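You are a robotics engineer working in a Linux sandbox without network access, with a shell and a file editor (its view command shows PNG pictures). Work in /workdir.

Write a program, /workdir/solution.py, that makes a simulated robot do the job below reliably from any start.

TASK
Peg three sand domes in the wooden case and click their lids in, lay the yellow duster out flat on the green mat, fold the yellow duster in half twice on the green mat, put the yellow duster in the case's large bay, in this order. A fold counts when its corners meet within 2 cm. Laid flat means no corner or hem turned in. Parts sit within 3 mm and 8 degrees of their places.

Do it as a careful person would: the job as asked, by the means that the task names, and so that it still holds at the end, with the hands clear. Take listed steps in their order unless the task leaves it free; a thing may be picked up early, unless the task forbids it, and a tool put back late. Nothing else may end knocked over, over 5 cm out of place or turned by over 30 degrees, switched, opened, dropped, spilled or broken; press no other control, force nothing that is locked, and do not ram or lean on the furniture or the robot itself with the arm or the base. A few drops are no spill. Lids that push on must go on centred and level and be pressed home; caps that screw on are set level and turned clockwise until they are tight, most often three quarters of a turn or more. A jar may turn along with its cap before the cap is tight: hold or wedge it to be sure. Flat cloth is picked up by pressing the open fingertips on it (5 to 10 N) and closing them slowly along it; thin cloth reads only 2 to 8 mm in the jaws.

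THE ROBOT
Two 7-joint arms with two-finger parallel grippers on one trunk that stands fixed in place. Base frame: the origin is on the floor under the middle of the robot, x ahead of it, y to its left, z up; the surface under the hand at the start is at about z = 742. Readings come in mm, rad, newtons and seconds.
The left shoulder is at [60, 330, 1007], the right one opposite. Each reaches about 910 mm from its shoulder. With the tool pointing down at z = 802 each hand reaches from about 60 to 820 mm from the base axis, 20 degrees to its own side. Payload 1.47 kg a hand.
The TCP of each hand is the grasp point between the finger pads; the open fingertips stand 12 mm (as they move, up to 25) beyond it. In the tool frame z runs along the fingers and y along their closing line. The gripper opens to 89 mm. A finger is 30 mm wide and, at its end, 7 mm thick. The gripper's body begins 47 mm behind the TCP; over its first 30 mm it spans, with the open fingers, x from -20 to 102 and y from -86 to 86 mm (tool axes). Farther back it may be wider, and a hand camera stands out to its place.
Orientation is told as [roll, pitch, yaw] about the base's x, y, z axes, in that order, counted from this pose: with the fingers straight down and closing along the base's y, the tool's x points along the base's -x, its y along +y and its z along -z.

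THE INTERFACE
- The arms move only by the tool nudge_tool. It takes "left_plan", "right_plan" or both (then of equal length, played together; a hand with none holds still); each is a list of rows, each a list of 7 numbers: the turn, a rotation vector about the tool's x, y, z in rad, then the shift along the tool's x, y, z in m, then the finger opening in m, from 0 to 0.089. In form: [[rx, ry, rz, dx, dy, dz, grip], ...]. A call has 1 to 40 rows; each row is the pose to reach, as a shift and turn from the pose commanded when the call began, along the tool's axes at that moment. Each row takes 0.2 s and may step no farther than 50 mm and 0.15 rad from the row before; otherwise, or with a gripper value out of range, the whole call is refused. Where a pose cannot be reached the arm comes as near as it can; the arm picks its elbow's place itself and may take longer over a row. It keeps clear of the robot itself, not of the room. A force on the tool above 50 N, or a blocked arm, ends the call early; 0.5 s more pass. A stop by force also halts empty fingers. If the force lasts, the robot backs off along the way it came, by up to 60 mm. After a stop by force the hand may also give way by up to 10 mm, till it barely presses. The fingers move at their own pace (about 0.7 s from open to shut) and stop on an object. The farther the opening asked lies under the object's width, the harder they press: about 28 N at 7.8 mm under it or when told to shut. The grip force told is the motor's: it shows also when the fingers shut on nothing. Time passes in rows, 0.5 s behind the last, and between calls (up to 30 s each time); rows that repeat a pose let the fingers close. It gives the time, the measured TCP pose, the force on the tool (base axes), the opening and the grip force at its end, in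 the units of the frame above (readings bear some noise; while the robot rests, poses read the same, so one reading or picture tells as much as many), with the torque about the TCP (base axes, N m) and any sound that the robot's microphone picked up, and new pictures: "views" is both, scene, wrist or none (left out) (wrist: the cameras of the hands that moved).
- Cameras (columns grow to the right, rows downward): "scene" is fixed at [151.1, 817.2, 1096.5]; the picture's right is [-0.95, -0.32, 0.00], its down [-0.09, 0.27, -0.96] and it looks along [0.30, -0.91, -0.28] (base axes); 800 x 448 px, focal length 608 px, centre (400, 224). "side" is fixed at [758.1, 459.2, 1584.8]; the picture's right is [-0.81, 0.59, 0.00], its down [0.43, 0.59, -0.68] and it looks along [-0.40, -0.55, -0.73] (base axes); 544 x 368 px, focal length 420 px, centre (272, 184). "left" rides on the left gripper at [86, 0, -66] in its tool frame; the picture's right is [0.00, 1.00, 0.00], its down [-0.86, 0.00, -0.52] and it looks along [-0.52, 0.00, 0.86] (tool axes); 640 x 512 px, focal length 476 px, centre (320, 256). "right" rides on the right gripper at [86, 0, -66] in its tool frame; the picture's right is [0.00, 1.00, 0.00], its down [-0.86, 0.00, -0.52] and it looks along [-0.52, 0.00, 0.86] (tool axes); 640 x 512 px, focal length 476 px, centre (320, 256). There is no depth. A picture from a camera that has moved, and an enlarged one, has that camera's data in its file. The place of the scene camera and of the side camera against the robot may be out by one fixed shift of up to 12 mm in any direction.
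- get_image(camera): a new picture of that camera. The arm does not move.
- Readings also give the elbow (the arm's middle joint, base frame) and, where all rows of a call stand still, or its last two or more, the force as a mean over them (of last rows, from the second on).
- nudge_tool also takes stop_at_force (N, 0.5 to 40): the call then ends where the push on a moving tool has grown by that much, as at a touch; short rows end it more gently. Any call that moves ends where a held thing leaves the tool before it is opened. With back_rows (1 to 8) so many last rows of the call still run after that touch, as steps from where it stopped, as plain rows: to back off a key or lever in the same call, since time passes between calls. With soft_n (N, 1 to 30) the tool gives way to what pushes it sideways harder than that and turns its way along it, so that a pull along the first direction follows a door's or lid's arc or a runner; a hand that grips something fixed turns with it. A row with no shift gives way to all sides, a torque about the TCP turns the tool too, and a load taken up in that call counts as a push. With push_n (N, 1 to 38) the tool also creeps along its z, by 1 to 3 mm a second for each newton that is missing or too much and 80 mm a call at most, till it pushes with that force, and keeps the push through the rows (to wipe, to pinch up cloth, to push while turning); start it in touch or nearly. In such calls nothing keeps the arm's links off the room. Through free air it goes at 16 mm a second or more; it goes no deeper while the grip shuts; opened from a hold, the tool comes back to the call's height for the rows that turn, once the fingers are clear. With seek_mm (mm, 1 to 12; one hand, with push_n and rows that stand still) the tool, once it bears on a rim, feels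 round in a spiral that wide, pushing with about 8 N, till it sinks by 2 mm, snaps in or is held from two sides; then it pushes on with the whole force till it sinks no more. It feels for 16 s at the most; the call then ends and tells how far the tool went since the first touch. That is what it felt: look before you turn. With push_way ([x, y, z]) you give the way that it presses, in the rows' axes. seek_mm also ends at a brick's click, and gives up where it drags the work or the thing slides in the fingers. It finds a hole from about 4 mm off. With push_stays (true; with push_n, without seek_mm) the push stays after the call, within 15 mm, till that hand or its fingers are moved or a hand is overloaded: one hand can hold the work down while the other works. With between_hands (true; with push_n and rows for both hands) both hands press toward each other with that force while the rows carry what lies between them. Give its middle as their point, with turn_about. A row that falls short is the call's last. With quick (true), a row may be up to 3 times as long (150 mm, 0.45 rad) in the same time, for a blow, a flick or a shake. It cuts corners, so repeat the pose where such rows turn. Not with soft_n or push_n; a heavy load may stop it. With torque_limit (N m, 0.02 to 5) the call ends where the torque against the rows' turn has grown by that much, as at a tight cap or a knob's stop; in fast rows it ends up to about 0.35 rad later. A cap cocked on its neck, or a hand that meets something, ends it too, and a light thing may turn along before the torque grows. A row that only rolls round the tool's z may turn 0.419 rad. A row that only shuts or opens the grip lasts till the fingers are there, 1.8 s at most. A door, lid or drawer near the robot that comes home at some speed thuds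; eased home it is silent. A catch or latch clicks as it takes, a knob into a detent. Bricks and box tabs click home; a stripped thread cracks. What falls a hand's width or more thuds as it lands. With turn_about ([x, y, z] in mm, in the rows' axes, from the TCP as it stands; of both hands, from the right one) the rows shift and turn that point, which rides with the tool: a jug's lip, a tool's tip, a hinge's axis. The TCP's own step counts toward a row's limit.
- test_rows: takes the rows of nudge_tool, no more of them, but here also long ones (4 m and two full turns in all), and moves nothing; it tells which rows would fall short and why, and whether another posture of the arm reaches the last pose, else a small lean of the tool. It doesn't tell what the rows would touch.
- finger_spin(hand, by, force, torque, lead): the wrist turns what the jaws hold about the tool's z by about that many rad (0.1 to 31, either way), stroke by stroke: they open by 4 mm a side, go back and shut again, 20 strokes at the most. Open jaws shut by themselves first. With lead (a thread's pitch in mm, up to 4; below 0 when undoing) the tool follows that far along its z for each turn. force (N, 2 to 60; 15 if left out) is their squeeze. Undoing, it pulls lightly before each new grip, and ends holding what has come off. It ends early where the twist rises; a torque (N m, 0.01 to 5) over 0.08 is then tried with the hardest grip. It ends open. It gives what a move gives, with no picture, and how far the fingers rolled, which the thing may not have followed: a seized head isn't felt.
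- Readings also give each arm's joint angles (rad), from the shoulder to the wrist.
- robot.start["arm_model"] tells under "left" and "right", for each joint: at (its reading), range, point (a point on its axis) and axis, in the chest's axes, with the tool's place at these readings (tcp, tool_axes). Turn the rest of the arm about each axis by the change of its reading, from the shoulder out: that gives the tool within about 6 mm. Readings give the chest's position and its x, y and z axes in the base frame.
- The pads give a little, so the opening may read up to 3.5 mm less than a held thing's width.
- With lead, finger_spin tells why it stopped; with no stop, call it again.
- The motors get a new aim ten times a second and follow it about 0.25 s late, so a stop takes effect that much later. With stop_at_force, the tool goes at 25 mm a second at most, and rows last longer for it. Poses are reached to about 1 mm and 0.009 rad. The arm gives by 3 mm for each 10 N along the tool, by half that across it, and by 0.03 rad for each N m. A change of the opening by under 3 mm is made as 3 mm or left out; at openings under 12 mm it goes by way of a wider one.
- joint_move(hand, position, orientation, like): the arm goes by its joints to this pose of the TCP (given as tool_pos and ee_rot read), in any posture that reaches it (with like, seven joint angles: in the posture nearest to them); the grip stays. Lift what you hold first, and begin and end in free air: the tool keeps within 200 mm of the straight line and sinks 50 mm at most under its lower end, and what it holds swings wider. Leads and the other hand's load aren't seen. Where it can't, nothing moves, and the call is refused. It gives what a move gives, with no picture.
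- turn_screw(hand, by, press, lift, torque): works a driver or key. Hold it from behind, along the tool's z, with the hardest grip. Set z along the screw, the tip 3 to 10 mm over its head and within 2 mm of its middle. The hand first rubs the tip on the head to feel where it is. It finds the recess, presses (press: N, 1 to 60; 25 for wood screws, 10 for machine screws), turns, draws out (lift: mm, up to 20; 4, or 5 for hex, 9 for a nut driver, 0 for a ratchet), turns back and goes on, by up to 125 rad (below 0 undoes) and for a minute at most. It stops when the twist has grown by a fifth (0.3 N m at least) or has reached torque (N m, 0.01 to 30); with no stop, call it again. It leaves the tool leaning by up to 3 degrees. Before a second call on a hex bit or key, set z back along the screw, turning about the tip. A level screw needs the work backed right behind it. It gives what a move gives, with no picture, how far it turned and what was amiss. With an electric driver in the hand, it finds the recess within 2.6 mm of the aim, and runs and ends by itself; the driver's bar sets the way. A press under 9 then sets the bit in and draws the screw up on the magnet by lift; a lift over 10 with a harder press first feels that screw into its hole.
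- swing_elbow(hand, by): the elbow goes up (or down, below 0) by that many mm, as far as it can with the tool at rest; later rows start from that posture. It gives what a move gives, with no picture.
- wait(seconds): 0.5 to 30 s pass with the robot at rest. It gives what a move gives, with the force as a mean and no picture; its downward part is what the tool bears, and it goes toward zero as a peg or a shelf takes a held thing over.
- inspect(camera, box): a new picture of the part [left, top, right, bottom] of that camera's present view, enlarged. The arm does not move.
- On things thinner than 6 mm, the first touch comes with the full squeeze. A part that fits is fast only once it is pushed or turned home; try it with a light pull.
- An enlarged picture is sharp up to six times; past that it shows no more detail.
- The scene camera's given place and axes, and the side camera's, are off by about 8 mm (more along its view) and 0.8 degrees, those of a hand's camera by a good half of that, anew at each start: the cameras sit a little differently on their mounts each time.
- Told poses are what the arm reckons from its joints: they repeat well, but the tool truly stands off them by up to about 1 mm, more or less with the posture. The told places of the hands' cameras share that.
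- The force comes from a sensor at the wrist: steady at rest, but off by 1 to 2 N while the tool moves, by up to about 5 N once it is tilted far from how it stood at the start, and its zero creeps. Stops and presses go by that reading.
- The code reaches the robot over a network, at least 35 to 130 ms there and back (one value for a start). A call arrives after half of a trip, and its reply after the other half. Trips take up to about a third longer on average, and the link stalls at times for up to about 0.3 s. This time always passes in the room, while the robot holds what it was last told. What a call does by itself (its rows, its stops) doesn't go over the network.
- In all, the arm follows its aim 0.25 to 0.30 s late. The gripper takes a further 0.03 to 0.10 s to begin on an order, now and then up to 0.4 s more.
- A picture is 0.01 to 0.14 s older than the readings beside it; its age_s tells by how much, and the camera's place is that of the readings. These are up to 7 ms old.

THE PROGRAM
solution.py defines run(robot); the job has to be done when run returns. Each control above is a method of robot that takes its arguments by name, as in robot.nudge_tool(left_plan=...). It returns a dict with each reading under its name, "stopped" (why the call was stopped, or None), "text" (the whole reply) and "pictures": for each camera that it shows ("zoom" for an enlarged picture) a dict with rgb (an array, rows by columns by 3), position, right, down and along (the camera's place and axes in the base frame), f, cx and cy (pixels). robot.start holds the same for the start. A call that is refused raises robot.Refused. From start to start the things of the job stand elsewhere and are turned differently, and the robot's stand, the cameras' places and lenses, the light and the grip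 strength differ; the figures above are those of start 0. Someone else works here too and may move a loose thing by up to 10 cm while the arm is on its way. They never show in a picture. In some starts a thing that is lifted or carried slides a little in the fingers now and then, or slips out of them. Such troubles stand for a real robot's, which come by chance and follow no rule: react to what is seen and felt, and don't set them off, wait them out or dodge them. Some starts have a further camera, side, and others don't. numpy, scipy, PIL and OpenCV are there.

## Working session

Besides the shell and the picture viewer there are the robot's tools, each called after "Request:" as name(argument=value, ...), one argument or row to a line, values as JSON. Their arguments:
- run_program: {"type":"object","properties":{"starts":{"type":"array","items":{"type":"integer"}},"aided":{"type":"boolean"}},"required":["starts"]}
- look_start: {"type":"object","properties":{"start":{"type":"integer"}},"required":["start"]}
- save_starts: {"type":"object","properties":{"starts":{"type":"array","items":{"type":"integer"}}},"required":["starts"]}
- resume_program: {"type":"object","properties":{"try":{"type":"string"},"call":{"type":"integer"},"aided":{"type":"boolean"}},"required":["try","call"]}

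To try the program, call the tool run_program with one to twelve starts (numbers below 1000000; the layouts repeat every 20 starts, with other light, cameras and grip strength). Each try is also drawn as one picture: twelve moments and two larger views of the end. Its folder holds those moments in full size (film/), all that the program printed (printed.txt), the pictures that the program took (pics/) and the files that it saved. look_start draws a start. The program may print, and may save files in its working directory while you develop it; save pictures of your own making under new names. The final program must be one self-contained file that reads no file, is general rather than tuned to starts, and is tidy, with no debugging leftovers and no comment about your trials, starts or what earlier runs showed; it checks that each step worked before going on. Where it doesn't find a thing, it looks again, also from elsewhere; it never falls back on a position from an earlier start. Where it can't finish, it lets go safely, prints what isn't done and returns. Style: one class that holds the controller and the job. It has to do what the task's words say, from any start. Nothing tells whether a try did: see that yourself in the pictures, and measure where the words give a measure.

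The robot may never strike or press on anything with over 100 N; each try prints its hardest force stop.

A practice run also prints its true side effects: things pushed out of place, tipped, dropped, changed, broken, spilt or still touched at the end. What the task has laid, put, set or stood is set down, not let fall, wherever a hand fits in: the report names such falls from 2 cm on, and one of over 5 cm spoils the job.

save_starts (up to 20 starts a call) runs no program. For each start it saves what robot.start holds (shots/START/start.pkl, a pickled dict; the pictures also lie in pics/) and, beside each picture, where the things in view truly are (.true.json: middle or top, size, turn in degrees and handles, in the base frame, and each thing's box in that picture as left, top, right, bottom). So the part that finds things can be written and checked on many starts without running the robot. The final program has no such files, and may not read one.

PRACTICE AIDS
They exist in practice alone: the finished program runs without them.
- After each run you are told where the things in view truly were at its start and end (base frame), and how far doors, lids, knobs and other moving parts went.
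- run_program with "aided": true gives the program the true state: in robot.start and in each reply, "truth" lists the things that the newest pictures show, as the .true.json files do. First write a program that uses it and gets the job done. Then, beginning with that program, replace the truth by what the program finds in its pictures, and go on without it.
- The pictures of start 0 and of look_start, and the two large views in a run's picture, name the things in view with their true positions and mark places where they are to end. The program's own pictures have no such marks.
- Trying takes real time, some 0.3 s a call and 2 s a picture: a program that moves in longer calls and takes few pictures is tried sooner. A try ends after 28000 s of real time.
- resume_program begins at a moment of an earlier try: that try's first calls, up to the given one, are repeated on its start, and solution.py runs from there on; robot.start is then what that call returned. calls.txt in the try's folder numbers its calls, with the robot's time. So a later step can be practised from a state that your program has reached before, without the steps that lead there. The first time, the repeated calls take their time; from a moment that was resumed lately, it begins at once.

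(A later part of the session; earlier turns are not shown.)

```bash
cd /workdir && for s in 40 42 44 45 46 47; do echo "=== $s"; grep -E "ROUND|DO |TROUBLE|FLAT|MISS|FOLDED|GAPS|RELAY|STOPPED|corners|short" runs/043_start$s/log.txt | cut -c1-220; done
```

```text
=== 40
  40.7   TRUE corners [[425, -302, 743], [341, -322, 744], [506, -220, 775], [587, -269, 743]] open 0.21 top 803.0 dist [86, 196, 99, 165, 119, 251]
  40.7 ROUND after 304 area 21695 ('sides', [180.0, 282.0, 96.0, 127.0], 'wavy', 17, 'blunt', [5.0, 30.0, 10.0, 21.0], 'skew', 105)
  40.7 DO one
  70.0   TRUE corners [[534, -329, 743], [605, -494, 743], [545, -311, 751], [468, -255, 743]] open 0.36 top 788.0 dist [179, 192, 95, 99, 22, 275]
  70.0 ROUND after 217 area 36800 ('sides', [156.0, 268.0, 254.0, 180.0], 'wavy', 28, 'blunt', [18.0, 0.0, 46.0, 7.0], 'skew', 195)
  70.0 DO ends
 100.6   TRUE corners [[549, -344, 743], [318, -504, 743], [531, -340, 766], [332, -119, 757]] open 0.46 top 775.0 dist [281, 269, 297, 312, 29, 385]
 100.6 ROUND after inf area 48632 None
 100.6 DO hem+1
 119.8 MISS ['right'] {'left': array(4.1), 'right': array(1.5)}
 148.0   TRUE corners [[663, -439, 743], [370, -396, 747], [650, -402, 776], [660, -149, 743]] open 0.47 top 780.0 dist [296, 281, 255, 290, 51, 380]
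 148.0 ROUND after inf area 48363 None
 148.0 DO hem-1
 179.5 short left 8.0 0.002 []
 187.3   TRUE corners [[562, -201, 743], [337, -172, 743], [359, -436, 753], [615, -407, 743]] open 0.66 top 779.0 dist [226, 265, 257, 212, 310, 364]
 187.3 ROUND after 118 area 69089 ('sides', [261.0, 282.0, 264.0, 248.0], 'wavy', 10, 'blunt', [5.0, 6.0, 5.0, 13.0], 'skew', 23)
 187.3 DO one
 213.4   TRUE corners [[496, -192, 745], [491, -345, 744], [659, -459, 766], [451, -267, 751]] open 0.33 top 788.0 dist [153, 204, 283, 87, 313, 87]
 213.4 ROUND after 213 area 33664 ('sides', [293.0, 67.0, 339.0, 168.0], 'wavy', 31, 'blunt', [12.0, 8.0, 5.0, 22.0], 'skew', 76)
 213.4 DO ends
 231.3 STOPPED stopped in row 2 (right hand): the held thing left the tool; the commanded pose is now the measured one []
 231.3 MISS ['right'] {'left': array(3.3), 'right': array(0.)}
 257.6   TRUE corners [[345, -109, 752], [451, -357, 744], [349, -484, 770], [486, -264, 743]] open 0.41 top 777.0 dist [269, 164, 260, 209, 375, 99]
 257.6 ROUND after inf area 42257 None
 257.6 DO hem+1
 274.6 MISS ['right'] {'left': array(1.9), 'right': array(4.1)}
 285.3 MISS ['right'] {'right': array(4.1)}
 295.2 MISS ['right'] {'right': array(0.)}
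 320.4   TRUE corners [[688, -178, 747], [383, -179, 743], [377, -385, 743], [601, -468, 743]] open 0.76 top 776.0 dist [305, 206, 238, 302, 373, 362]
 320.4 ROUND after 80 area 79013 ('sides', [269.0, 284.0, 314.0, 265.0], 'wavy', 24, 'blunt', [1.0, 3.0, 16.0, 11.0], 'skew', 46)
 320.4 DO hem-1
 349.9   TRUE corners [[616, -149, 749], [345, -172, 743], [359, -353, 743], [629, -445, 745]] open 0.79 top 771.0 dist [272, 181, 285, 296, 328, 393]
 349.9 ROUND after 64 area 82955 ('sides', [254.0, 320.0, 319.0, 271.0], 'wavy', 17, 'blunt', [10.0, 11.0, 20.0, 8.0], 'skew', 44)
 359.0 DO 1
 362.4   TRUE corners [[687, -129, 749], [386, -158, 743], [421, -362, 743], [707, -443, 743]] open 0.88 top 765.0 dist [302, 206, 297, 314, 353, 429]
 362.4 ROUND after 44 area 92881 ('sides', [259.0, 320.0, 347.0, 309.0], 'wavy', 14, 'blunt', [10.0, 2.0, 23.0, 8.0], 'skew', 54)
 380.8 DO stroke
 383.6   TRUE corners [[681, -136, 749], [386, -159, 743], [427, -360, 743], [707, -443, 743]] open 0.86 top 765.0 dist [295, 205, 292, 308, 338, 428]
 383.6 ROUND after 41 area 90515 ('sides', [258.0, 318.0, 341.0, 303.0], 'wavy', 15, 'blunt', [6.0, 4.0, 24.0, 7.0], 'skew', 51)
 383.6 DO hem-1
 414.2   TRUE corners [[322, -149, 748], [348, -436, 743], [658, -454, 744], [641, -143, 752]] open 0.96 top 756.0 dist [288, 310, 311, 319, 453, 414]
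 414.2 ROUND after 12 area 101641 ('sides', [302.0, 330.0, 315.0, 329.0], 'wavy', 10, 'blunt', [1.0, 14.0, 5.0, 6.0], 'skew', 13)
 425.4 DO 1
 428.2   TRUE corners [[380, -168, 748], [416, -453, 743], [733, -459, 744], [709, -146, 747]] open 0.98 top 753.0 dist [287, 317, 313, 329, 457, 424]
 428.2 ROUND after 13 area 102963 ('sides', [304.0, 335.0, 318.0, 329.0], 'wavy', 11, 'blunt', [2.0, 15.0, 4.0, 3.0], 'skew', 11)
 446.1 DO stroke
 448.8   TRUE corners [[379, -177, 748], [406, -466, 743], [719, -462, 744], [708, -149, 748]] open 0.97 top 751.0 dist [290, 313, 313, 330, 443, 437]
 448.8 ROUND after 10 area 102043 ('sides', [304.0, 327.0, 317.0, 332.0], 'wavy', 8, 'blunt', [1.0, 12.0, 1.0, 5.0], 'skew', 19)
 466.6 short left 7.0 0.012 []
 466.6 DO again
 470.1   TRUE corners [[448, -258, 747], [507, -287, 753], [614, -346, 768], [703, -80, 744]] open 0.33 top 793.0 dist [66, 123, 281, 310, 189, 285]
 470.1 ROUND after inf area 34112 None
 470.1 DO hem+1
 482.4 MISS ['right'] {'left': array(3.), 'right': array(0.)}
 508.1   TRUE corners [[388, -233, 753], [531, -432, 743], [653, -455, 764], [661, -163, 743]] open 0.58 top 774.0 dist [245, 125, 292, 282, 345, 298]
 508.1 ROUND after 134 area 59798 ('sides', [259.0, 166.0, 281.0, 317.0], 'wavy', 29, 'blunt', [19.0, 8.0, 22.0, 19.0], 'skew', 73)
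 508.1 DO one
 534.4   TRUE corners [[378, -262, 747], [499, -250, 743], [637, -491, 743], [518, -246, 743]] open 0.36 top 775.0 dist [121, 277, 272, 140, 345, 19]
 534.4 ROUND after inf area 36865 None
 534.4 DO ends
 571.1   TRUE corners [[442, -62, 777], [569, -310, 757], [332, -476, 755], [439, -227, 744]] open 0.63 top 777.0 dist [279, 289, 271, 168, 428, 154]
 571.1 ROUND after inf area 66138 None
 571.1 DO hem+1
 606.1 TROUBLE! the duster does not come flat
=== 42
  37.6   TRUE corners [[482, -251, 743], [385, -237, 751], [594, -178, 758], [651, -201, 743]] open 0.25 top 804.0 dist [98, 217, 63, 176, 134, 268]
  37.6 ROUND after 287 area 26243 ('sides', [140.0, 254.0, 114.0, 211.0], 'wavy', 22, 'blunt', [5.0, 16.0, 11.0, 18.0], 'skew', 87)
  37.6 DO one
  71.1   TRUE corners [[673, -250, 758], [646, -384, 769], [636, -282, 743], [554, -190, 743]] open 0.28 top 784.0 dist [137, 105, 123, 134, 51, 216]
  71.1 ROUND after inf area 29590 None
  71.1 DO ends
 101.9 STOPPED stopped in row 5 (right hand): the held thing left the tool; the commanded pose is now the measured one []
 101.9 TROUBLE the duster slipped
 116.1   TRUE corners [[541, -121, 743], [628, -257, 743], [554, -123, 744], [529, -111, 771]] open 0.18 top 806.0 dist [161, 153, 38, 32, 13, 178]
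 116.1 ROUND after 352 area 18104 ('sides', [221.0, 130.0, 93.0, 144.0], 'wavy', 23, 'blunt', [44.0, 10.0, 2.0, 1.0], 'skew', 1)
 116.1 DO one
 140.7   TRUE corners [[612, -257, 743], [467, -246, 743], [623, -226, 743], [701, -339, 746]] open 0.36 top 785.0 dist [145, 157, 137, 121, 32, 251]
 140.7 ROUND after 195 area 37583 ('sides', [367.0, 77.0, 257.0, 202.0], 'wavy', 25, 'blunt', [50.0, 13.0, 2.0, 16.0], 'skew', 42)
 140.7 DO ends
 175.2   TRUE corners [[563, -228, 747], [403, -63, 753], [579, -116, 743], [437, -330, 751]] open 0.45 top 777.0 dist [229, 184, 256, 162, 113, 269]
 175.2 ROUND after 175 area 46764 ('sides', [366.0, 226.0, 124.0, 228.0], 'wavy', 14, 'blunt', [8.0, 16.0, 10.0, 3.0], 'skew', 42)
 175.2 DO hem-1
 213.6   TRUE corners [[553, -247, 746], [378, -107, 760], [566, -136, 743], [405, -400, 757]] open 0.49 top 770.0 dist [224, 190, 309, 213, 111, 294]
 213.6 ROUND after inf area 51822 None
 213.6 DO one
 224.2 MISS ['right'] {'right': array(1.2)}
 255.6   TRUE corners [[565, -220, 743], [416, -120, 765], [565, -273, 743], [673, -389, 743]] open 0.35 top 786.0 dist [180, 214, 158, 200, 53, 372]
 255.6 ROUND after inf area 36620 None
 255.6 DO ends
 273.0 MISS ['left'] {'left': array(0.), 'right': array(4.3)}
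 299.3   TRUE corners [[607, -190, 748], [368, -13, 743], [557, -204, 746], [385, -420, 750]] open 0.54 top 773.0 dist [297, 268, 276, 319, 51, 407]
 299.3 ROUND after inf area 56591 None
 299.3 DO hem+1
 331.8   TRUE corners [[700, -350, 745], [710, -68, 773], [464, -107, 743], [384, -303, 760]] open 0.75 top 782.0 dist [283, 250, 212, 319, 338, 402]
 331.8 ROUND after 78 area 79090 ('sides', [329.0, 271.0, 280.0, 256.0], 'wavy', 21, 'blunt', [10.0, 9.0, 2.0, 6.0], 'skew', 41)
 331.8 DO hem-1
 362.5   TRUE corners [[374, -377, 744], [655, -349, 743], [609, -30, 743], [350, -47, 743]] open 0.92 top 764.0 dist [282, 322, 259, 330, 419, 429]
 362.5 ROUND after 15 area 98379 ('sides', [333.0, 303.0, 327.0, 297.0], 'wavy', 13, 'blunt', [7.0, 3.0, 17.0, 13.0], 'skew', 6)
 372.9 DO 1
 375.7   TRUE corners [[426, -357, 745], [735, -347, 748], [690, -19, 743], [417, -29, 743]] open 0.96 top 758.0 dist [309, 331, 273, 328, 428, 449]
 375.7 ROUND after 15 area 101304 ('sides', [331.0, 317.0, 340.0, 287.0], 'wavy', 5, 'blunt', [5.0, 2.0, 7.0, 5.0], 'skew', 14)
 394.2 DO stroke
 397.7   TRUE corners [[427, -352, 745], [736, -342, 748], [669, -21, 743], [417, -26, 743]] open 0.94 top 760.0 dist [309, 327, 252, 326, 410, 449]
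 397.7 ROUND after 21 area 99536 ('sides', [332.0, 323.0, 333.0, 280.0], 'wavy', 10, 'blunt', [5.0, 2.0, 12.0, 2.0], 'skew', 25)
 406.1 DO -1
 410.7   TRUE corners [[378, -356, 744], [690, -341, 748], [662, -15, 743], [368, -21, 743]] open 0.97 top 759.0 dist [312, 327, 294, 335, 443, 453]
 410.7 ROUND after 10 area 103427 ('sides', [337.0, 316.0, 329.0, 307.0], 'wavy', 10, 'blunt', [3.0, 1.0, 5.0, 10.0], 'skew', 9)
 410.7 DO hem+1
 445.8   TRUE corners [[461, -364, 743], [692, -365, 749], [720, -37, 743], [418, -42, 743]] open 0.87 top 768.0 dist [231, 329, 302, 324, 417, 423]
 445.8 ROUND after 36 area 92592 ('sides', [269.0, 325.0, 306.0, 319.0], 'wavy', 6, 'blunt', [0.0, 5.0, 2.0, 7.0], 'skew', 7)
 445.8 DO hem+1 over
 460.3 STOPPED stopped in row 12 (right hand): the force on the tool passed its limit at 50 N (the readings are from after the stop); the commanded pose is now the measured one []
 460.3 TROUBLE stopped in row 12 (right hand): the force on the tool passed its limit at 50 N (the readings are from after the stop); the commanded pose is now the measured one
 462.7 STOPPED stopped in row 9 (right hand): the held thing left the tool; the commanded pose is now the measured one []
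 462.7 TROUBLE! stopped in row 9 (right hand): the held thing left the tool; the commanded pose is now the measured one
=== 44
  35.6   TRUE corners [[525, -357, 743], [410, -370, 752], [497, -377, 743], [664, -325, 743]] open 0.3 top 797.0 dist [116, 87, 174, 142, 34, 258]
  35.6 ROUND after 282 area 31047 ('sides', [200.0, 166.0, 169.0, 192.0], 'wavy', 26, 'blunt', [1.0, 12.0, 9.0, 6.0], 'skew', 74)
  35.6 DO one
  60.0   TRUE corners [[499, -268, 743], [348, -243, 743], [555, -277, 743], [608, -493, 744]] open 0.45 top 785.0 dist [153, 209, 222, 250, 56, 360]
  60.0 ROUND after inf area 46920 None
  60.0 DO ends
  94.5   TRUE corners [[553, -324, 751], [340, -134, 743], [514, -368, 743], [354, -566, 743]] open 0.52 top 765.0 dist [285, 291, 254, 313, 59, 432]
  97.3   TRUE corners [[553, -324, 751], [340, -134, 743], [514, -368, 743], [354, -566, 743]] open 0.52 top 765.0 dist [285, 291, 254, 313, 59, 432]
  97.3 ROUND after inf area 54961 None
  97.3 DO hem+1
 132.8   TRUE corners [[653, -460, 744], [652, -169, 743], [359, -122, 743], [331, -439, 745]] open 0.96 top 759.0 dist [291, 296, 318, 322, 447, 419]
 132.8 ROUND after 21 area 100672 ('sides', [333.0, 303.0, 326.0, 317.0], 'wavy', 16, 'blunt', [8.0, 3.0, 23.0, 2.0], 'skew', 6)
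 132.8 DO hem-1
 163.8   TRUE corners [[651, -460, 745], [614, -162, 743], [329, -151, 743], [330, -456, 743]] open 0.93 top 760.0 dist [300, 285, 305, 321, 446, 408]
 163.8 ROUND after 16 area 97668 ('sides', [333.0, 312.0, 308.0, 307.0], 'wavy', 12, 'blunt', [8.0, 9.0, 17.0, 4.0], 'skew', 17)
 173.1 DO 1
 175.9   TRUE corners [[726, -469, 745], [682, -170, 743], [371, -179, 743], [393, -486, 743]] open 0.99 top 756.0 dist [302, 311, 307, 333, 458, 428]
 175.9 ROUND after 19 area 103204 ('sides', [312.0, 335.0, 316.0, 327.0], 'wavy', 18, 'blunt', [4.0, 5.0, 2.0, 21.0], 'skew', 5)
 193.7 DO stroke
 196.3   TRUE corners [[751, -407, 744], [736, -113, 743], [432, -138, 743], [434, -434, 745]] open 0.89 top 756.0 dist [294, 305, 296, 318, 417, 440]
 196.3 ROUND after 30 area 93679 ('sides', [293.0, 316.0, 306.0, 318.0], 'wavy', 18, 'blunt', [2.0, 2.0, 1.0, 24.0], 'skew', 56)
 196.3 DO hem-1 over
 207.2 short left 6.5 0.008 []
 229.0   TRUE corners [[389, -437, 749], [361, -171, 744], [602, -131, 743], [624, -445, 743]] open 0.82 top 769.0 dist [267, 244, 314, 235, 372, 379]
 229.0 ROUND after 59 area 85747 ('sides', [303.0, 273.0, 314.0, 284.0], 'wavy', 10, 'blunt', [15.0, 4.0, 2.0, 3.0], 'skew', 24)
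 246.7 DO stroke
 249.5   TRUE corners [[387, -431, 752], [360, -173, 744], [599, -136, 744], [623, -445, 743]] open 0.84 top 768.0 dist [259, 241, 309, 236, 363, 378]
 249.5 ROUND after 50 area 87841 ('sides', [302.0, 304.0, 310.0, 277.0], 'wavy', 19, 'blunt', [10.0, 20.0, 2.0, 2.0], 'skew', 7)
 268.1 DO again
 271.5   TRUE corners [[387, -432, 751], [333, -182, 765], [596, -133, 744], [621, -443, 743]] open 0.86 top 766.0 dist [256, 268, 311, 234, 364, 389]
 271.5 ROUND after 47 area 89181 ('sides', [303.0, 287.0, 308.0, 301.0], 'wavy', 10, 'blunt', [15.0, 7.0, 3.0, 3.0], 'skew', 31)
 292.5 DO again
 300.4   TRUE corners [[297, -459, 749], [275, -161, 764], [593, -137, 744], [621, -445, 743]] open 0.97 top 764.0 dist [299, 319, 309, 324, 437, 448]
 300.4 ROUND after 16 area 101202 ('sides', [310.0, 334.0, 306.0, 326.0], 'wavy', 16, 'blunt', [13.0, 6.0, 1.0, 1.0], 'skew', 19)
 309.5 DO 1
 312.3   TRUE corners [[373, -459, 750], [344, -164, 763], [667, -129, 743], [695, -444, 743]] open 0.97 top 763.0 dist [296, 325, 316, 322, 442, 449]
 312.3 ROUND after 15 area 102583 ('sides', [304.0, 334.0, 316.0, 331.0], 'wavy', 15, 'blunt', [11.0, 7.0, 1.0, 2.0], 'skew', 13)
 323.0 DO -1
 325.7   TRUE corners [[362, -470, 743], [330, -161, 749], [657, -129, 743], [690, -438, 743]] open 0.98 top 755.0 dist [310, 328, 310, 329, 450, 454]
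 325.7 ROUND after 10 area 102628 ('sides', [311.0, 332.0, 308.0, 330.0], 'wavy', 10, 'blunt', [11.0, 1.0, 1.0, 1.0], 'skew', 14)
 325.7 FLAT
 345.9 corners [ 365. -165.] 332 {'left': array([ 375.21052983, -182.47889882]), 'right': array([ 705.44566125, -193.8437502 ])}
 357.5   TRUE corners [[377, -181, 743], [395, -184, 745], [713, -192, 745], [714, -193, 743]] open 0.5 top 760.0 dist [18, 318, 2, 337, 336, 319]
 357.5 FOLDED fold1 [330. 156.] over [[9.0, 6.0], [-0.0, 1.0]] wavy 12 blunt [3.0, 2.0, 1.0, 12.0] skew 4
 357.5 GAPS fold1 [[-173, 6, 1], [-155, 4, 3], [163, -4, 3], [164, -6, 1]] near [18.0, 18.0, 2.0, 2.0] max 337
 381.2 STOPPED stopped in row 6 (right hand): the force on the tool passed its limit at 50 N (the readings are from after the stop); the commanded pose is now the measured one []
 381.2 TROUBLE! stopped in row 6 (right hand): the force on the tool passed its limit at 50 N (the readings are from after the stop); the commanded pose is now the measured one
=== 45
  35.9   TRUE corners [[549, -263, 743], [436, -246, 748], [679, -235, 760], [686, -261, 744]] open 0.24 top 807.0 dist [114, 243, 31, 137, 134, 250]
  35.9 ROUND after 298 area 24483 ('sides', [276.0, 92.0, 141.0, 186.0], 'wavy', 41, 'blunt', [17.0, 21.0, 12.0, 5.0], 'skew', 78)
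  35.9 DO one
  69.0   TRUE corners [[480, -186, 743], [468, -125, 763], [657, -389, 758], [659, -411, 743]] open 0.34 top 787.0 dist [65, 324, 26, 287, 269, 344]
< truncated 35 characters >'sides', [341.0, 115.0, 325.0, 112.0], 'wavy', 19, 'blunt', [7.0, 1.0, 19.0, 21.0], 'skew', 52)
  69.0 DO ends
 104.6 short right 6.6 0.009 []
 108.6   TRUE corners [[609, -182, 750], [355, -20, 744], [334, -347, 746], [393, -353, 751]] open 0.55 top 788.0 dist [301, 327, 59, 275, 320, 335]
 108.6 ROUND after inf area 57069 None
 108.6 DO hem+1
 128.7 MISS ['right'] {'left': array(2.4), 'right': array(1.6)}
 140.2 MISS ['right'] {'right': array(11.6)}
 170.3   TRUE corners [[709, -364, 748], [702, -55, 744], [388, -50, 743], [431, -325, 743]] open 0.9 top 765.0 dist [309, 314, 278, 280, 449, 382]
 170.3 ROUND after 25 area 95848 ('sides', [338.0, 316.0, 329.0, 265.0], 'wavy', 12, 'blunt', [8.0, 14.0, 11.0, 2.0], 'skew', 38)
 170.3 DO hem-1
 206.2   TRUE corners [[663, -391, 750], [660, -90, 744], [379, -64, 743], [417, -297, 743]] open 0.84 top 768.0 dist [301, 282, 236, 263, 433, 319]
 206.2 ROUND after 47 area 88241 ('sides', [329.0, 318.0, 290.0, 273.0], 'wavy', 38, 'blunt', [49.0, 16.0, 3.0, 3.0], 'skew', 35)
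 215.3 DO 1
 218.2   TRUE corners [[737, -402, 747], [719, -91, 745], [388, -105, 743], [463, -336, 743]] open 0.93 top 765.0 dist [311, 331, 242, 281, 458, 354]
 218.2 ROUND after 38 area 98200 ('sides', [274.0, 335.0, 329.0, 333.0], 'wavy', 31, 'blunt', [3.0, 40.0, 16.0, 2.0], 'skew', 40)
 236.0 DO stroke
 238.8   TRUE corners [[737, -402, 747], [718, -92, 745], [388, -106, 743], [467, -339, 743]] open 0.93 top 760.0 dist [310, 330, 246, 277, 457, 352]
 238.8 ROUND after 36 area 98114 ('sides', [278.0, 331.0, 326.0, 333.0], 'wavy', 28, 'blunt', [2.0, 38.0, 13.0, 3.0], 'skew', 35)
 238.8 DO hem-1 over
 269.2   TRUE corners [[410, -348, 746], [381, -95, 769], [632, -36, 743], [637, -347, 750]] open 0.83 top 774.0 dist [255, 259, 311, 227, 382, 359]
 269.2 ROUND after 54 area 87058 ('sides', [297.0, 275.0, 319.0, 294.0], 'wavy', 16, 'blunt', [20.0, 2.0, 12.0, 5.0], 'skew', 7)
 288.7 DO stroke
 291.6   TRUE corners [[413, -395, 751], [359, -93, 752], [613, -55, 743], [636, -360, 747]] open 0.83 top 759.0 dist [306, 256, 305, 225, 394, 384]
 291.6 ROUND after 52 area 87510 ('sides', [316.0, 279.0, 311.0, 283.0], 'wavy', 9, 'blunt', [6.0, 1.0, 11.0, 4.0], 'skew', 14)
 303.0 DO 1
 305.8   TRUE corners [[487, -382, 751], [420, -83, 751], [689, -51, 743], [714, -359, 743]] open 0.86 top 757.0 dist [306, 271, 309, 228, 387, 403]
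 305.8 ROUND after 44 area 89956 ('sides', [310.0, 277.0, 317.0, 299.0], 'wavy', 9, 'blunt', [5.0, 6.0, 11.0, 7.0], 'skew', 13)
 305.8 DO hem-1
 338.5   TRUE corners [[661, -299, 753], [367, -330, 753], [362, -59, 743], [673, -70, 745]] open 0.83 top 760.0 dist [295, 271, 311, 229, 383, 401]
 338.5 ROUND after 52 area 88401 ('sides', [285.0, 308.0, 282.0, 314.0], 'wavy', 15, 'blunt', [2.0, 6.0, 2.0, 8.0], 'skew', 3)
 349.5 DO 1
 352.4   TRUE corners [[736, -310, 753], [435, -336, 755], [430, -68, 743], [744, -76, 748]] open 0.85 top 761.0 dist [302, 268, 314, 234, 390, 403]
 352.4 ROUND after 49 area 88995 ('sides', [283.0, 312.0, 285.0, 314.0], 'wavy', 13, 'blunt', [2.0, 8.0, 3.0, 7.0], 'skew', 2)
 370.1 DO stroke
 372.9   TRUE corners [[712, -297, 749], [441, -401, 748], [431, -72, 743], [743, -77, 749]] open 0.89 top 765.0 dist [290, 329, 312, 222, 360, 442]
 372.9 ROUND after 38 area 95290 ('sides', [350.0, 306.0, 275.0, 313.0], 'wavy', 10, 'blunt', [5.0, 14.0, 1.0, 7.0], 'skew', 47)
 391.0 DO again
 393.9   TRUE corners [[729, -399, 757], [439, -400, 748], [431, -72, 743], [745, -78, 749]] open 0.96 top 757.0 dist [290, 328, 314, 321, 442, 444]
 393.9 ROUND after 7 area 102309 ('sides', [299.0, 333.0, 314.0, 335.0], 'wavy', 6, 'blunt', [2.0, 4.0, 7.0, 4.0], 'skew', 2)
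 402.6 DO nearer
 405.4   TRUE corners [[682, -391, 756], [374, -406, 745], [366, -69, 743], [682, -71, 749]] open 1.0 top 756.0 dist [308, 337, 316, 320, 451, 455]
 405.4 ROUND after 4 area 105530 ('sides', [338.0, 316.0, 331.0, 315.0], 'wavy', 4, 'blunt', [2.0, 1.0, 5.0, 5.0], 'skew', 3)
 405.4 FLAT
 428.3 corners [405. -70.] 316 {'left': array([395.76225978, -92.24636365]), 'right': array([708.83257393, -86.81625137])}
 439.8   TRUE corners [[706, -85, 745], [394, -93, 743], [395, -95, 745], [684, -93, 745]] open 0.5 top 761.0 dist [312, 3, 289, 23, 311, 290]
 439.8 FOLDED fold1 [312. 165.] over [[7.0, 3.0], [3.0, 1.0]] wavy 8 blunt [2.0, 2.0, 10.0, 7.0] skew 0
 439.8 GAPS fold1 [[161, 6, 3], [-151, -2, 1], [-150, -4, 3], [139, -2, 3]] near [23.0, 3.0, 3.0, 23.0] max 312
 495.9   TRUE corners [[698, -77, 743], [703, -65, 767], [692, -51, 743], [685, -81, 745]] open 0.26 top 767.0 dist [27, 29, 30, 13, 26, 32]
 495.9 FOLDED fold2 [156. 165.] over [[-3.0, 6.0], [6.0, 18.0]] wavy 10 blunt [4.0, 3.0, 8.0, 13.0] skew 10
 495.9 GAPS fold2 [[4, -8, 1], [8, 4, 25], [-2, 18, 1], [-10, -12, 3]] near [14.0, 27.0, 27.0, 14.0] max 33
 515.3   TRUE corners [[525, -38, 744], [526, -26, 769], [518, -11, 743], [512, -41, 746]] open 0.27 top 769.0 dist [27, 31, 30, 13, 27, 30]
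 515.3 FOLDED slid [156. 165.] over [[-0.0, 2.0], [6.0, 18.0]] wavy 8 blunt [2.0, 4.0, 10.0, 10.0] skew 8
 515.3 GAPS slid [[5, -9, 2], [6, 3, 27], [-2, 18, 1], [-8, -12, 4]] near [13.0, 28.0, 28.0, 13.0] max 31
 575.7 FOLDED bay [156. 165.] over [[-5.0, 2.0], [5.0, -10.0]] wavy 8 blunt [10.0, 4.0, 1.0, 1.0] skew 6
 575.7 GAPS bay [[-39, -72, 17], [19, 36, 12], [21, 38, 8], [0, -2, 7]] near [82.0, 5.0, 5.0, 42.0] max 126
=== 46
  46.4   TRUE corners [[587, -390, 743], [489, -436, 747], [576, -362, 795], [721, -345, 743]] open 0.26 top 805.0 dist [108, 123, 154, 141, 60, 249]
  46.4 ROUND after 289 area 26821 ('sides', [148.0, 230.0, 111.0, 224.0], 'wavy', 32, 'blunt', [19.0, 1.0, 8.0, 15.0], 'skew', 60)
  46.4 DO one
  76.8   TRUE corners [[481, -312, 743], [342, -267, 743], [564, -398, 743], [674, -533, 743]] open 0.57 top 782.0 dist [146, 257, 174, 293, 119, 425]
  76.8 ROUND after inf area 60274 None
  76.8 DO ends
  92.2 MISS ['left', 'right'] {'left': array(0.), 'right': array(0.)}
 119.0   TRUE corners [[568, -358, 746], [319, -174, 751], [524, -405, 743], [357, -618, 743]] open 0.54 top 764.0 dist [309, 308, 270, 334, 64, 445]
 121.8   TRUE corners [[568, -358, 746], [319, -174, 751], [524, -405, 743], [357, -618, 743]] open 0.54 top 764.0 dist [309, 308, 270, 334, 64, 445]
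 121.8 ROUND after inf area 55710 None
 121.8 DO hem+1
 153.0   TRUE corners [[651, -518, 743], [674, -213, 743], [365, -173, 743], [321, -487, 743]] open 0.97 top 760.0 dist [305, 311, 317, 331, 448, 446]
 153.0 ROUND after 11 area 101106 ('sides', [334.0, 301.0, 326.0, 315.0], 'wavy', 11, 'blunt', [3.0, 4.0, 9.0, 4.0], 'skew', 0)
 153.0 DO hem-1
 186.1   TRUE corners [[662, -495, 743], [629, -202, 743], [329, -185, 743], [329, -499, 743]] open 0.98 top 755.0 dist [294, 300, 314, 333, 454, 422]
 186.1 ROUND after 17 area 103081 ('sides', [312.0, 339.0, 312.0, 325.0], 'wavy', 14, 'blunt', [1.0, 4.0, 6.0, 19.0], 'skew', 3)
 195.4 DO 1
 198.8   TRUE corners [[745, -483, 744], [706, -194, 743], [398, -182, 743], [410, -494, 743]] open 0.99 top 754.0 dist [291, 308, 312, 335, 459, 421]
 198.8 ROUND after 18 area 103791 ('sides', [312.0, 334.0, 316.0, 330.0], 'wavy', 13, 'blunt', [2.0, 3.0, 0.0, 20.0], 'skew', 2)
 217.3 DO stroke
 220.2   TRUE corners [[747, -481, 744], [709, -196, 743], [401, -179, 743], [411, -494, 743]] open 0.99 top 753.0 dist [287, 308, 315, 336, 459, 421]
 220.2 ROUND after 18 area 104102 ('sides', [315.0, 334.0, 312.0, 331.0], 'wavy', 13, 'blunt', [1.0, 3.0, 0.0, 20.0], 'skew', 4)
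 229.2 DO -1
 232.1   TRUE corners [[673, -484, 743], [646, -195, 743], [328, -179, 743], [336, -497, 743]] open 0.99 top 754.0 dist [290, 318, 318, 337, 460, 432]
 232.1 ROUND after 16 area 104442 ('sides', [317.0, 335.0, 310.0, 333.0], 'wavy', 12, 'blunt', [2.0, 2.0, 1.0, 18.0], 'skew', 3)
 232.1 DO hem+1 over
 259.9   TRUE corners [[417, -544, 743], [406, -250, 759], [598, -210, 745], [617, -482, 744]] open 0.82 top 764.0 dist [294, 196, 272, 209, 379, 313]
 259.9 ROUND after 55 area 86075 ('sides', [315.0, 284.0, 316.0, 268.0], 'wavy', 15, 'blunt', [20.0, 2.0, 19.0, 2.0], 'skew', 6)
 278.4 DO stroke
 282.0   TRUE corners [[421, -541, 743], [387, -239, 761], [708, -193, 745], [621, -480, 744]] open 0.88 top 766.0 dist [304, 324, 299, 209, 451, 336]
 282.0 ROUND after 39 area 92908 ('sides', [308.0, 262.0, 321.0, 340.0], 'wavy', 11, 'blunt', [4.0, 1.0, 2.0, 15.0], 'skew', 57)
 300.2 short left 6.4 0.007 []
 300.2 DO again
 303.0   TRUE corners [[433, -544, 743], [390, -242, 761], [711, -190, 743], [641, -437, 744]] open 0.93 top 762.0 dist [305, 325, 256, 233, 450, 318]
 303.0 ROUND after 35 area 97530 ('sides', [310.0, 297.0, 310.0, 347.0], 'wavy', 30, 'blunt', [5.0, 2.0, 37.0, 19.0], 'skew', 30)
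 321.8 DO again
 325.3   TRUE corners [[435, -546, 743], [391, -244, 761], [712, -191, 743], [766, -496, 743]] open 0.99 top 761.0 dist [305, 325, 309, 334, 450, 452]
 325.3 ROUND after 4 area 103582 ('sides', [310.0, 335.0, 313.0, 331.0], 'wavy', 4, 'blunt', [4.0, 1.0, 6.0, 4.0], 'skew', 11)
 336.6 DO nearer
 339.4   TRUE corners [[376, -558, 743], [334, -250, 761], [658, -201, 743], [709, -505, 743]] open 1.0 top 761.0 dist [311, 328, 308, 337, 454, 453]
 339.4 ROUND after 4 area 104652 ('sides', [315.0, 336.0, 310.0, 335.0], 'wavy', 4, 'blunt', [4.0, 2.0, 4.0, 4.0], 'skew', 8)
 339.4 FLAT
 365.3 corners [ 365. -210.] 332 {'left': array([ 352.02893986, -239.51413286]), 'right': array([ 687.7462399 , -237.42457955])}
 377.3   TRUE corners [[354, -241, 743], [377, -253, 745], [685, -235, 744], [693, -237, 743]] open 0.5 top 768.0 dist [26, 308, 8, 339, 331, 316]
 377.3 FOLDED fold1 [330. 156.] over [[7.0, 9.0], [-3.0, 3.0]] wavy 4 blunt [2.0, 5.0, 3.0, 3.0] skew 0
 377.3 GAPS fold1 [[-173, 0, 1], [-150, -12, 3], [158, 6, 2], [166, 4, 1]] near [26.0, 26.0, 8.0, 8.0] max 339
 433.4   TRUE corners [[685, -231, 750], [577, -402, 758], [669, -233, 744], [676, -235, 743]] open 0.27 top 779.0 dist [202, 192, 7, 12, 17, 194]
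 433.4 FOLDED fold2 [165. 156.] over [[3.0, -4.0], [4.0, 17.0]] wavy 8 blunt [3.0, 3.0, 9.0, 1.0] skew 16
 433.4 GAPS fold2 [[33, 44, 8], [-75, -127, 16], [17, 42, 2], [24, 40, 1]] near [12.0, 193.0, 7.0, 7.0] max 202
 453.0   TRUE corners [[503, -165, 750], [392, -334, 758], [487, -166, 744], [494, -169, 743]] open 0.26 top 778.0 dist [202, 193, 7, 12, 17, 194]
 453.0 FOLDED slid [165. 156.] over [[-3.0, 5.0], [7.0, 19.0]] wavy 9 blunt [4.0, 3.0, 12.0, 1.0] skew 15
 453.0 GAPS slid [[34, 44, 8], [-77, -126, 16], [18, 42, 2], [25, 40, 1]] near [12.0, 194.0, 8.0, 8.0] max 202
 507.3 FOLDED bay [165. 156.] over [[5.0, 10.0], [4.0, 11.0]] wavy 7 blunt [1.0, 2.0, 1.0, 1.0] skew 9
 507.3 GAPS bay [[40, 50, 7], [-71, -127, 17], [15, 40, 8], [17, 38, 7]] near [26.0, 187.0, 3.0, 3.0] max 209
 507.3 TROUBLE! the duster hangs over the rim of the bay
=== 47
  38.6   TRUE corners [[560, -264, 743], [462, -276, 752], [550, -240, 800], [705, -206, 743]] open 0.23 top 806.0 dist [99, 106, 168, 156, 62, 253]
  38.6 ROUND after 317 area 23415 ('sides', [148.0, 243.0, 116.0, 152.0], 'wavy', 32, 'blunt', [11.0, 10.0, 11.0, 22.0], 'skew', 37)
  38.6 DO one
  72.6   TRUE corners [[608, -277, 753], [627, -416, 776], [515, -314, 749], [554, -248, 746]] open 0.31 top 792.0 dist [142, 153, 76, 61, 100, 185]
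  72.6 ROUND after 269 area 32962 ('sides', [255.0, 225.0, 129.0, 144.0], 'wavy', 18, 'blunt', [11.0, 23.0, 5.0, 2.0], 'skew', 17)
  72.6 DO ends
  91.0 MISS ['left'] {'left': array(0.), 'right': array(3.3)}
  98.8 short left 7.4 0.011 []
 118.8   TRUE corners [[483, -195, 750], [302, -298, 767], [529, -245, 743], [361, -52, 743]] open 0.35 top 784.0 dist [208, 234, 255, 188, 68, 254]
 118.8 ROUND after inf area 36695 None
 118.8 DO hem+1
 150.4   TRUE corners [[678, -335, 746], [426, -269, 772], [519, -88, 743], [690, -115, 743]] open 0.62 top 772.0 dist [261, 205, 173, 220, 293, 307]
 150.4 ROUND after 139 area 64479 ('sides', [271.0, 248.0, 237.0, 257.0], 'wavy', 13, 'blunt', [4.0, 0.0, 7.0, 2.0], 'skew', 12)
 150.4 DO hem-1
 161.3 MISS ['left'] {'left': array(1.5), 'right': array(2.1)}
 196.4   TRUE corners [[606, -272, 747], [369, -296, 762], [408, -98, 743], [545, -175, 743]] open 0.54 top 779.0 dist [238, 202, 157, 114, 263, 214]
 196.4 ROUND after 169 area 55964 ('sides', [261.0, 264.0, 190.0, 239.0], 'wavy', 11, 'blunt', [7.0, 4.0, 4.0, 1.0], 'skew', 39)
 196.4 DO one
 229.0   TRUE corners [[710, -293, 744], [480, -204, 755], [410, -239, 743], [620, -327, 744]] open 0.41 top 787.0 dist [246, 79, 227, 96, 304, 186]
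 229.0 ROUND after 173 area 42449 ('sides', [269.0, 165.0, 329.0, 183.0], 'wavy', 39, 'blunt', [16.0, 27.0, 3.0, 66.0], 'skew', 125)
 229.0 DO ends
 264.2   TRUE corners [[514, -480, 744], [621, -196, 756], [352, -58, 748], [459, -317, 744]] open 0.7 top 764.0 dist [303, 302, 280, 172, 452, 202]
 264.2 ROUND after 87 area 72827 ('sides', [164.0, 314.0, 302.0, 338.0], 'wavy', 16, 'blunt', [2.0, 4.0, 10.0, 1.0], 'skew', 84)
 264.2 DO hem+1
 295.5   TRUE corners [[384, -414, 744], [690, -409, 754], [680, -101, 758], [434, -193, 744]] open 0.82 top 761.0 dist [306, 308, 263, 226, 431, 335]
 295.5 ROUND after 59 area 85365 ('sides', [253.0, 322.0, 306.0, 295.0], 'wavy', 11, 'blunt', [1.0, 5.0, 10.0, 2.0], 'skew', 28)
 295.5 DO hem-1
 328.3   TRUE corners [[347, -101, 747], [355, -362, 743], [668, -390, 746], [645, -94, 764]] open 0.91 top 764.0 dist [261, 314, 297, 298, 431, 395]
 328.3 ROUND after 35 area 96998 ('sides', [301.0, 337.0, 312.0, 307.0], 'wavy', 27, 'blunt', [4.0, 37.0, 8.0, 12.0], 'skew', 11)
 338.8 DO 1
 341.7   TRUE corners [[395, -101, 750], [417, -388, 755], [743, -388, 744], [723, -80, 759]] open 0.98 top 759.0 dist [287, 326, 309, 328, 451, 434]
 341.7 ROUND after 9 area 103316 ('sides', [309.0, 331.0, 315.0, 333.0], 'wavy', 9, 'blunt', [6.0, 11.0, 2.0, 4.0], 'skew', 2)
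 359.3 DO stroke
 362.1   TRUE corners [[396, -100, 751], [411, -399, 754], [741, -391, 745], [724, -81, 759]] open 0.99 top 759.0 dist [299, 330, 310, 328, 451, 446]
 362.1 ROUND after 7 area 104124 ('sides', [312.0, 334.0, 314.0, 331.0], 'wavy', 7, 'blunt', [6.0, 4.0, 2.0, 4.0], 'skew', 6)
 372.0 DO nearer
 375.4   TRUE corners [[344, -95, 748], [359, -403, 754], [689, -394, 745], [674, -87, 759]] open 1.0 top 759.0 dist [308, 330, 307, 330, 456, 446]
 375.4 ROUND after 4 area 104689 ('sides', [318.0, 335.0, 309.0, 332.0], 'wavy', 4, 'blunt', [4.0, 3.0, 1.0, 2.0], 'skew', 0)
 375.4 FLAT
 397.4 corners [ 384. -113.] 335 {'left': array([ 370.95763381, -175.22704401]), 'right': array([ 703.61653174, -160.5652523 ])}
 397.4 RELAY
 409.2 corners [ 384. -113.] 335 {'left': array([ 369.57422686, -181.52879935]), 'right': array([ 702.49060877, -164.36592589])}
 409.2 RELAY
 419.3 corners [ 384. -113.] 335 {'left': array([ 368.28791279, -182.82800563]), 'right': array([ 702.60439372, -162.79669213])}
 419.3 RELAY
 419.3 TROUBLE! the lower corners do not lie out
```

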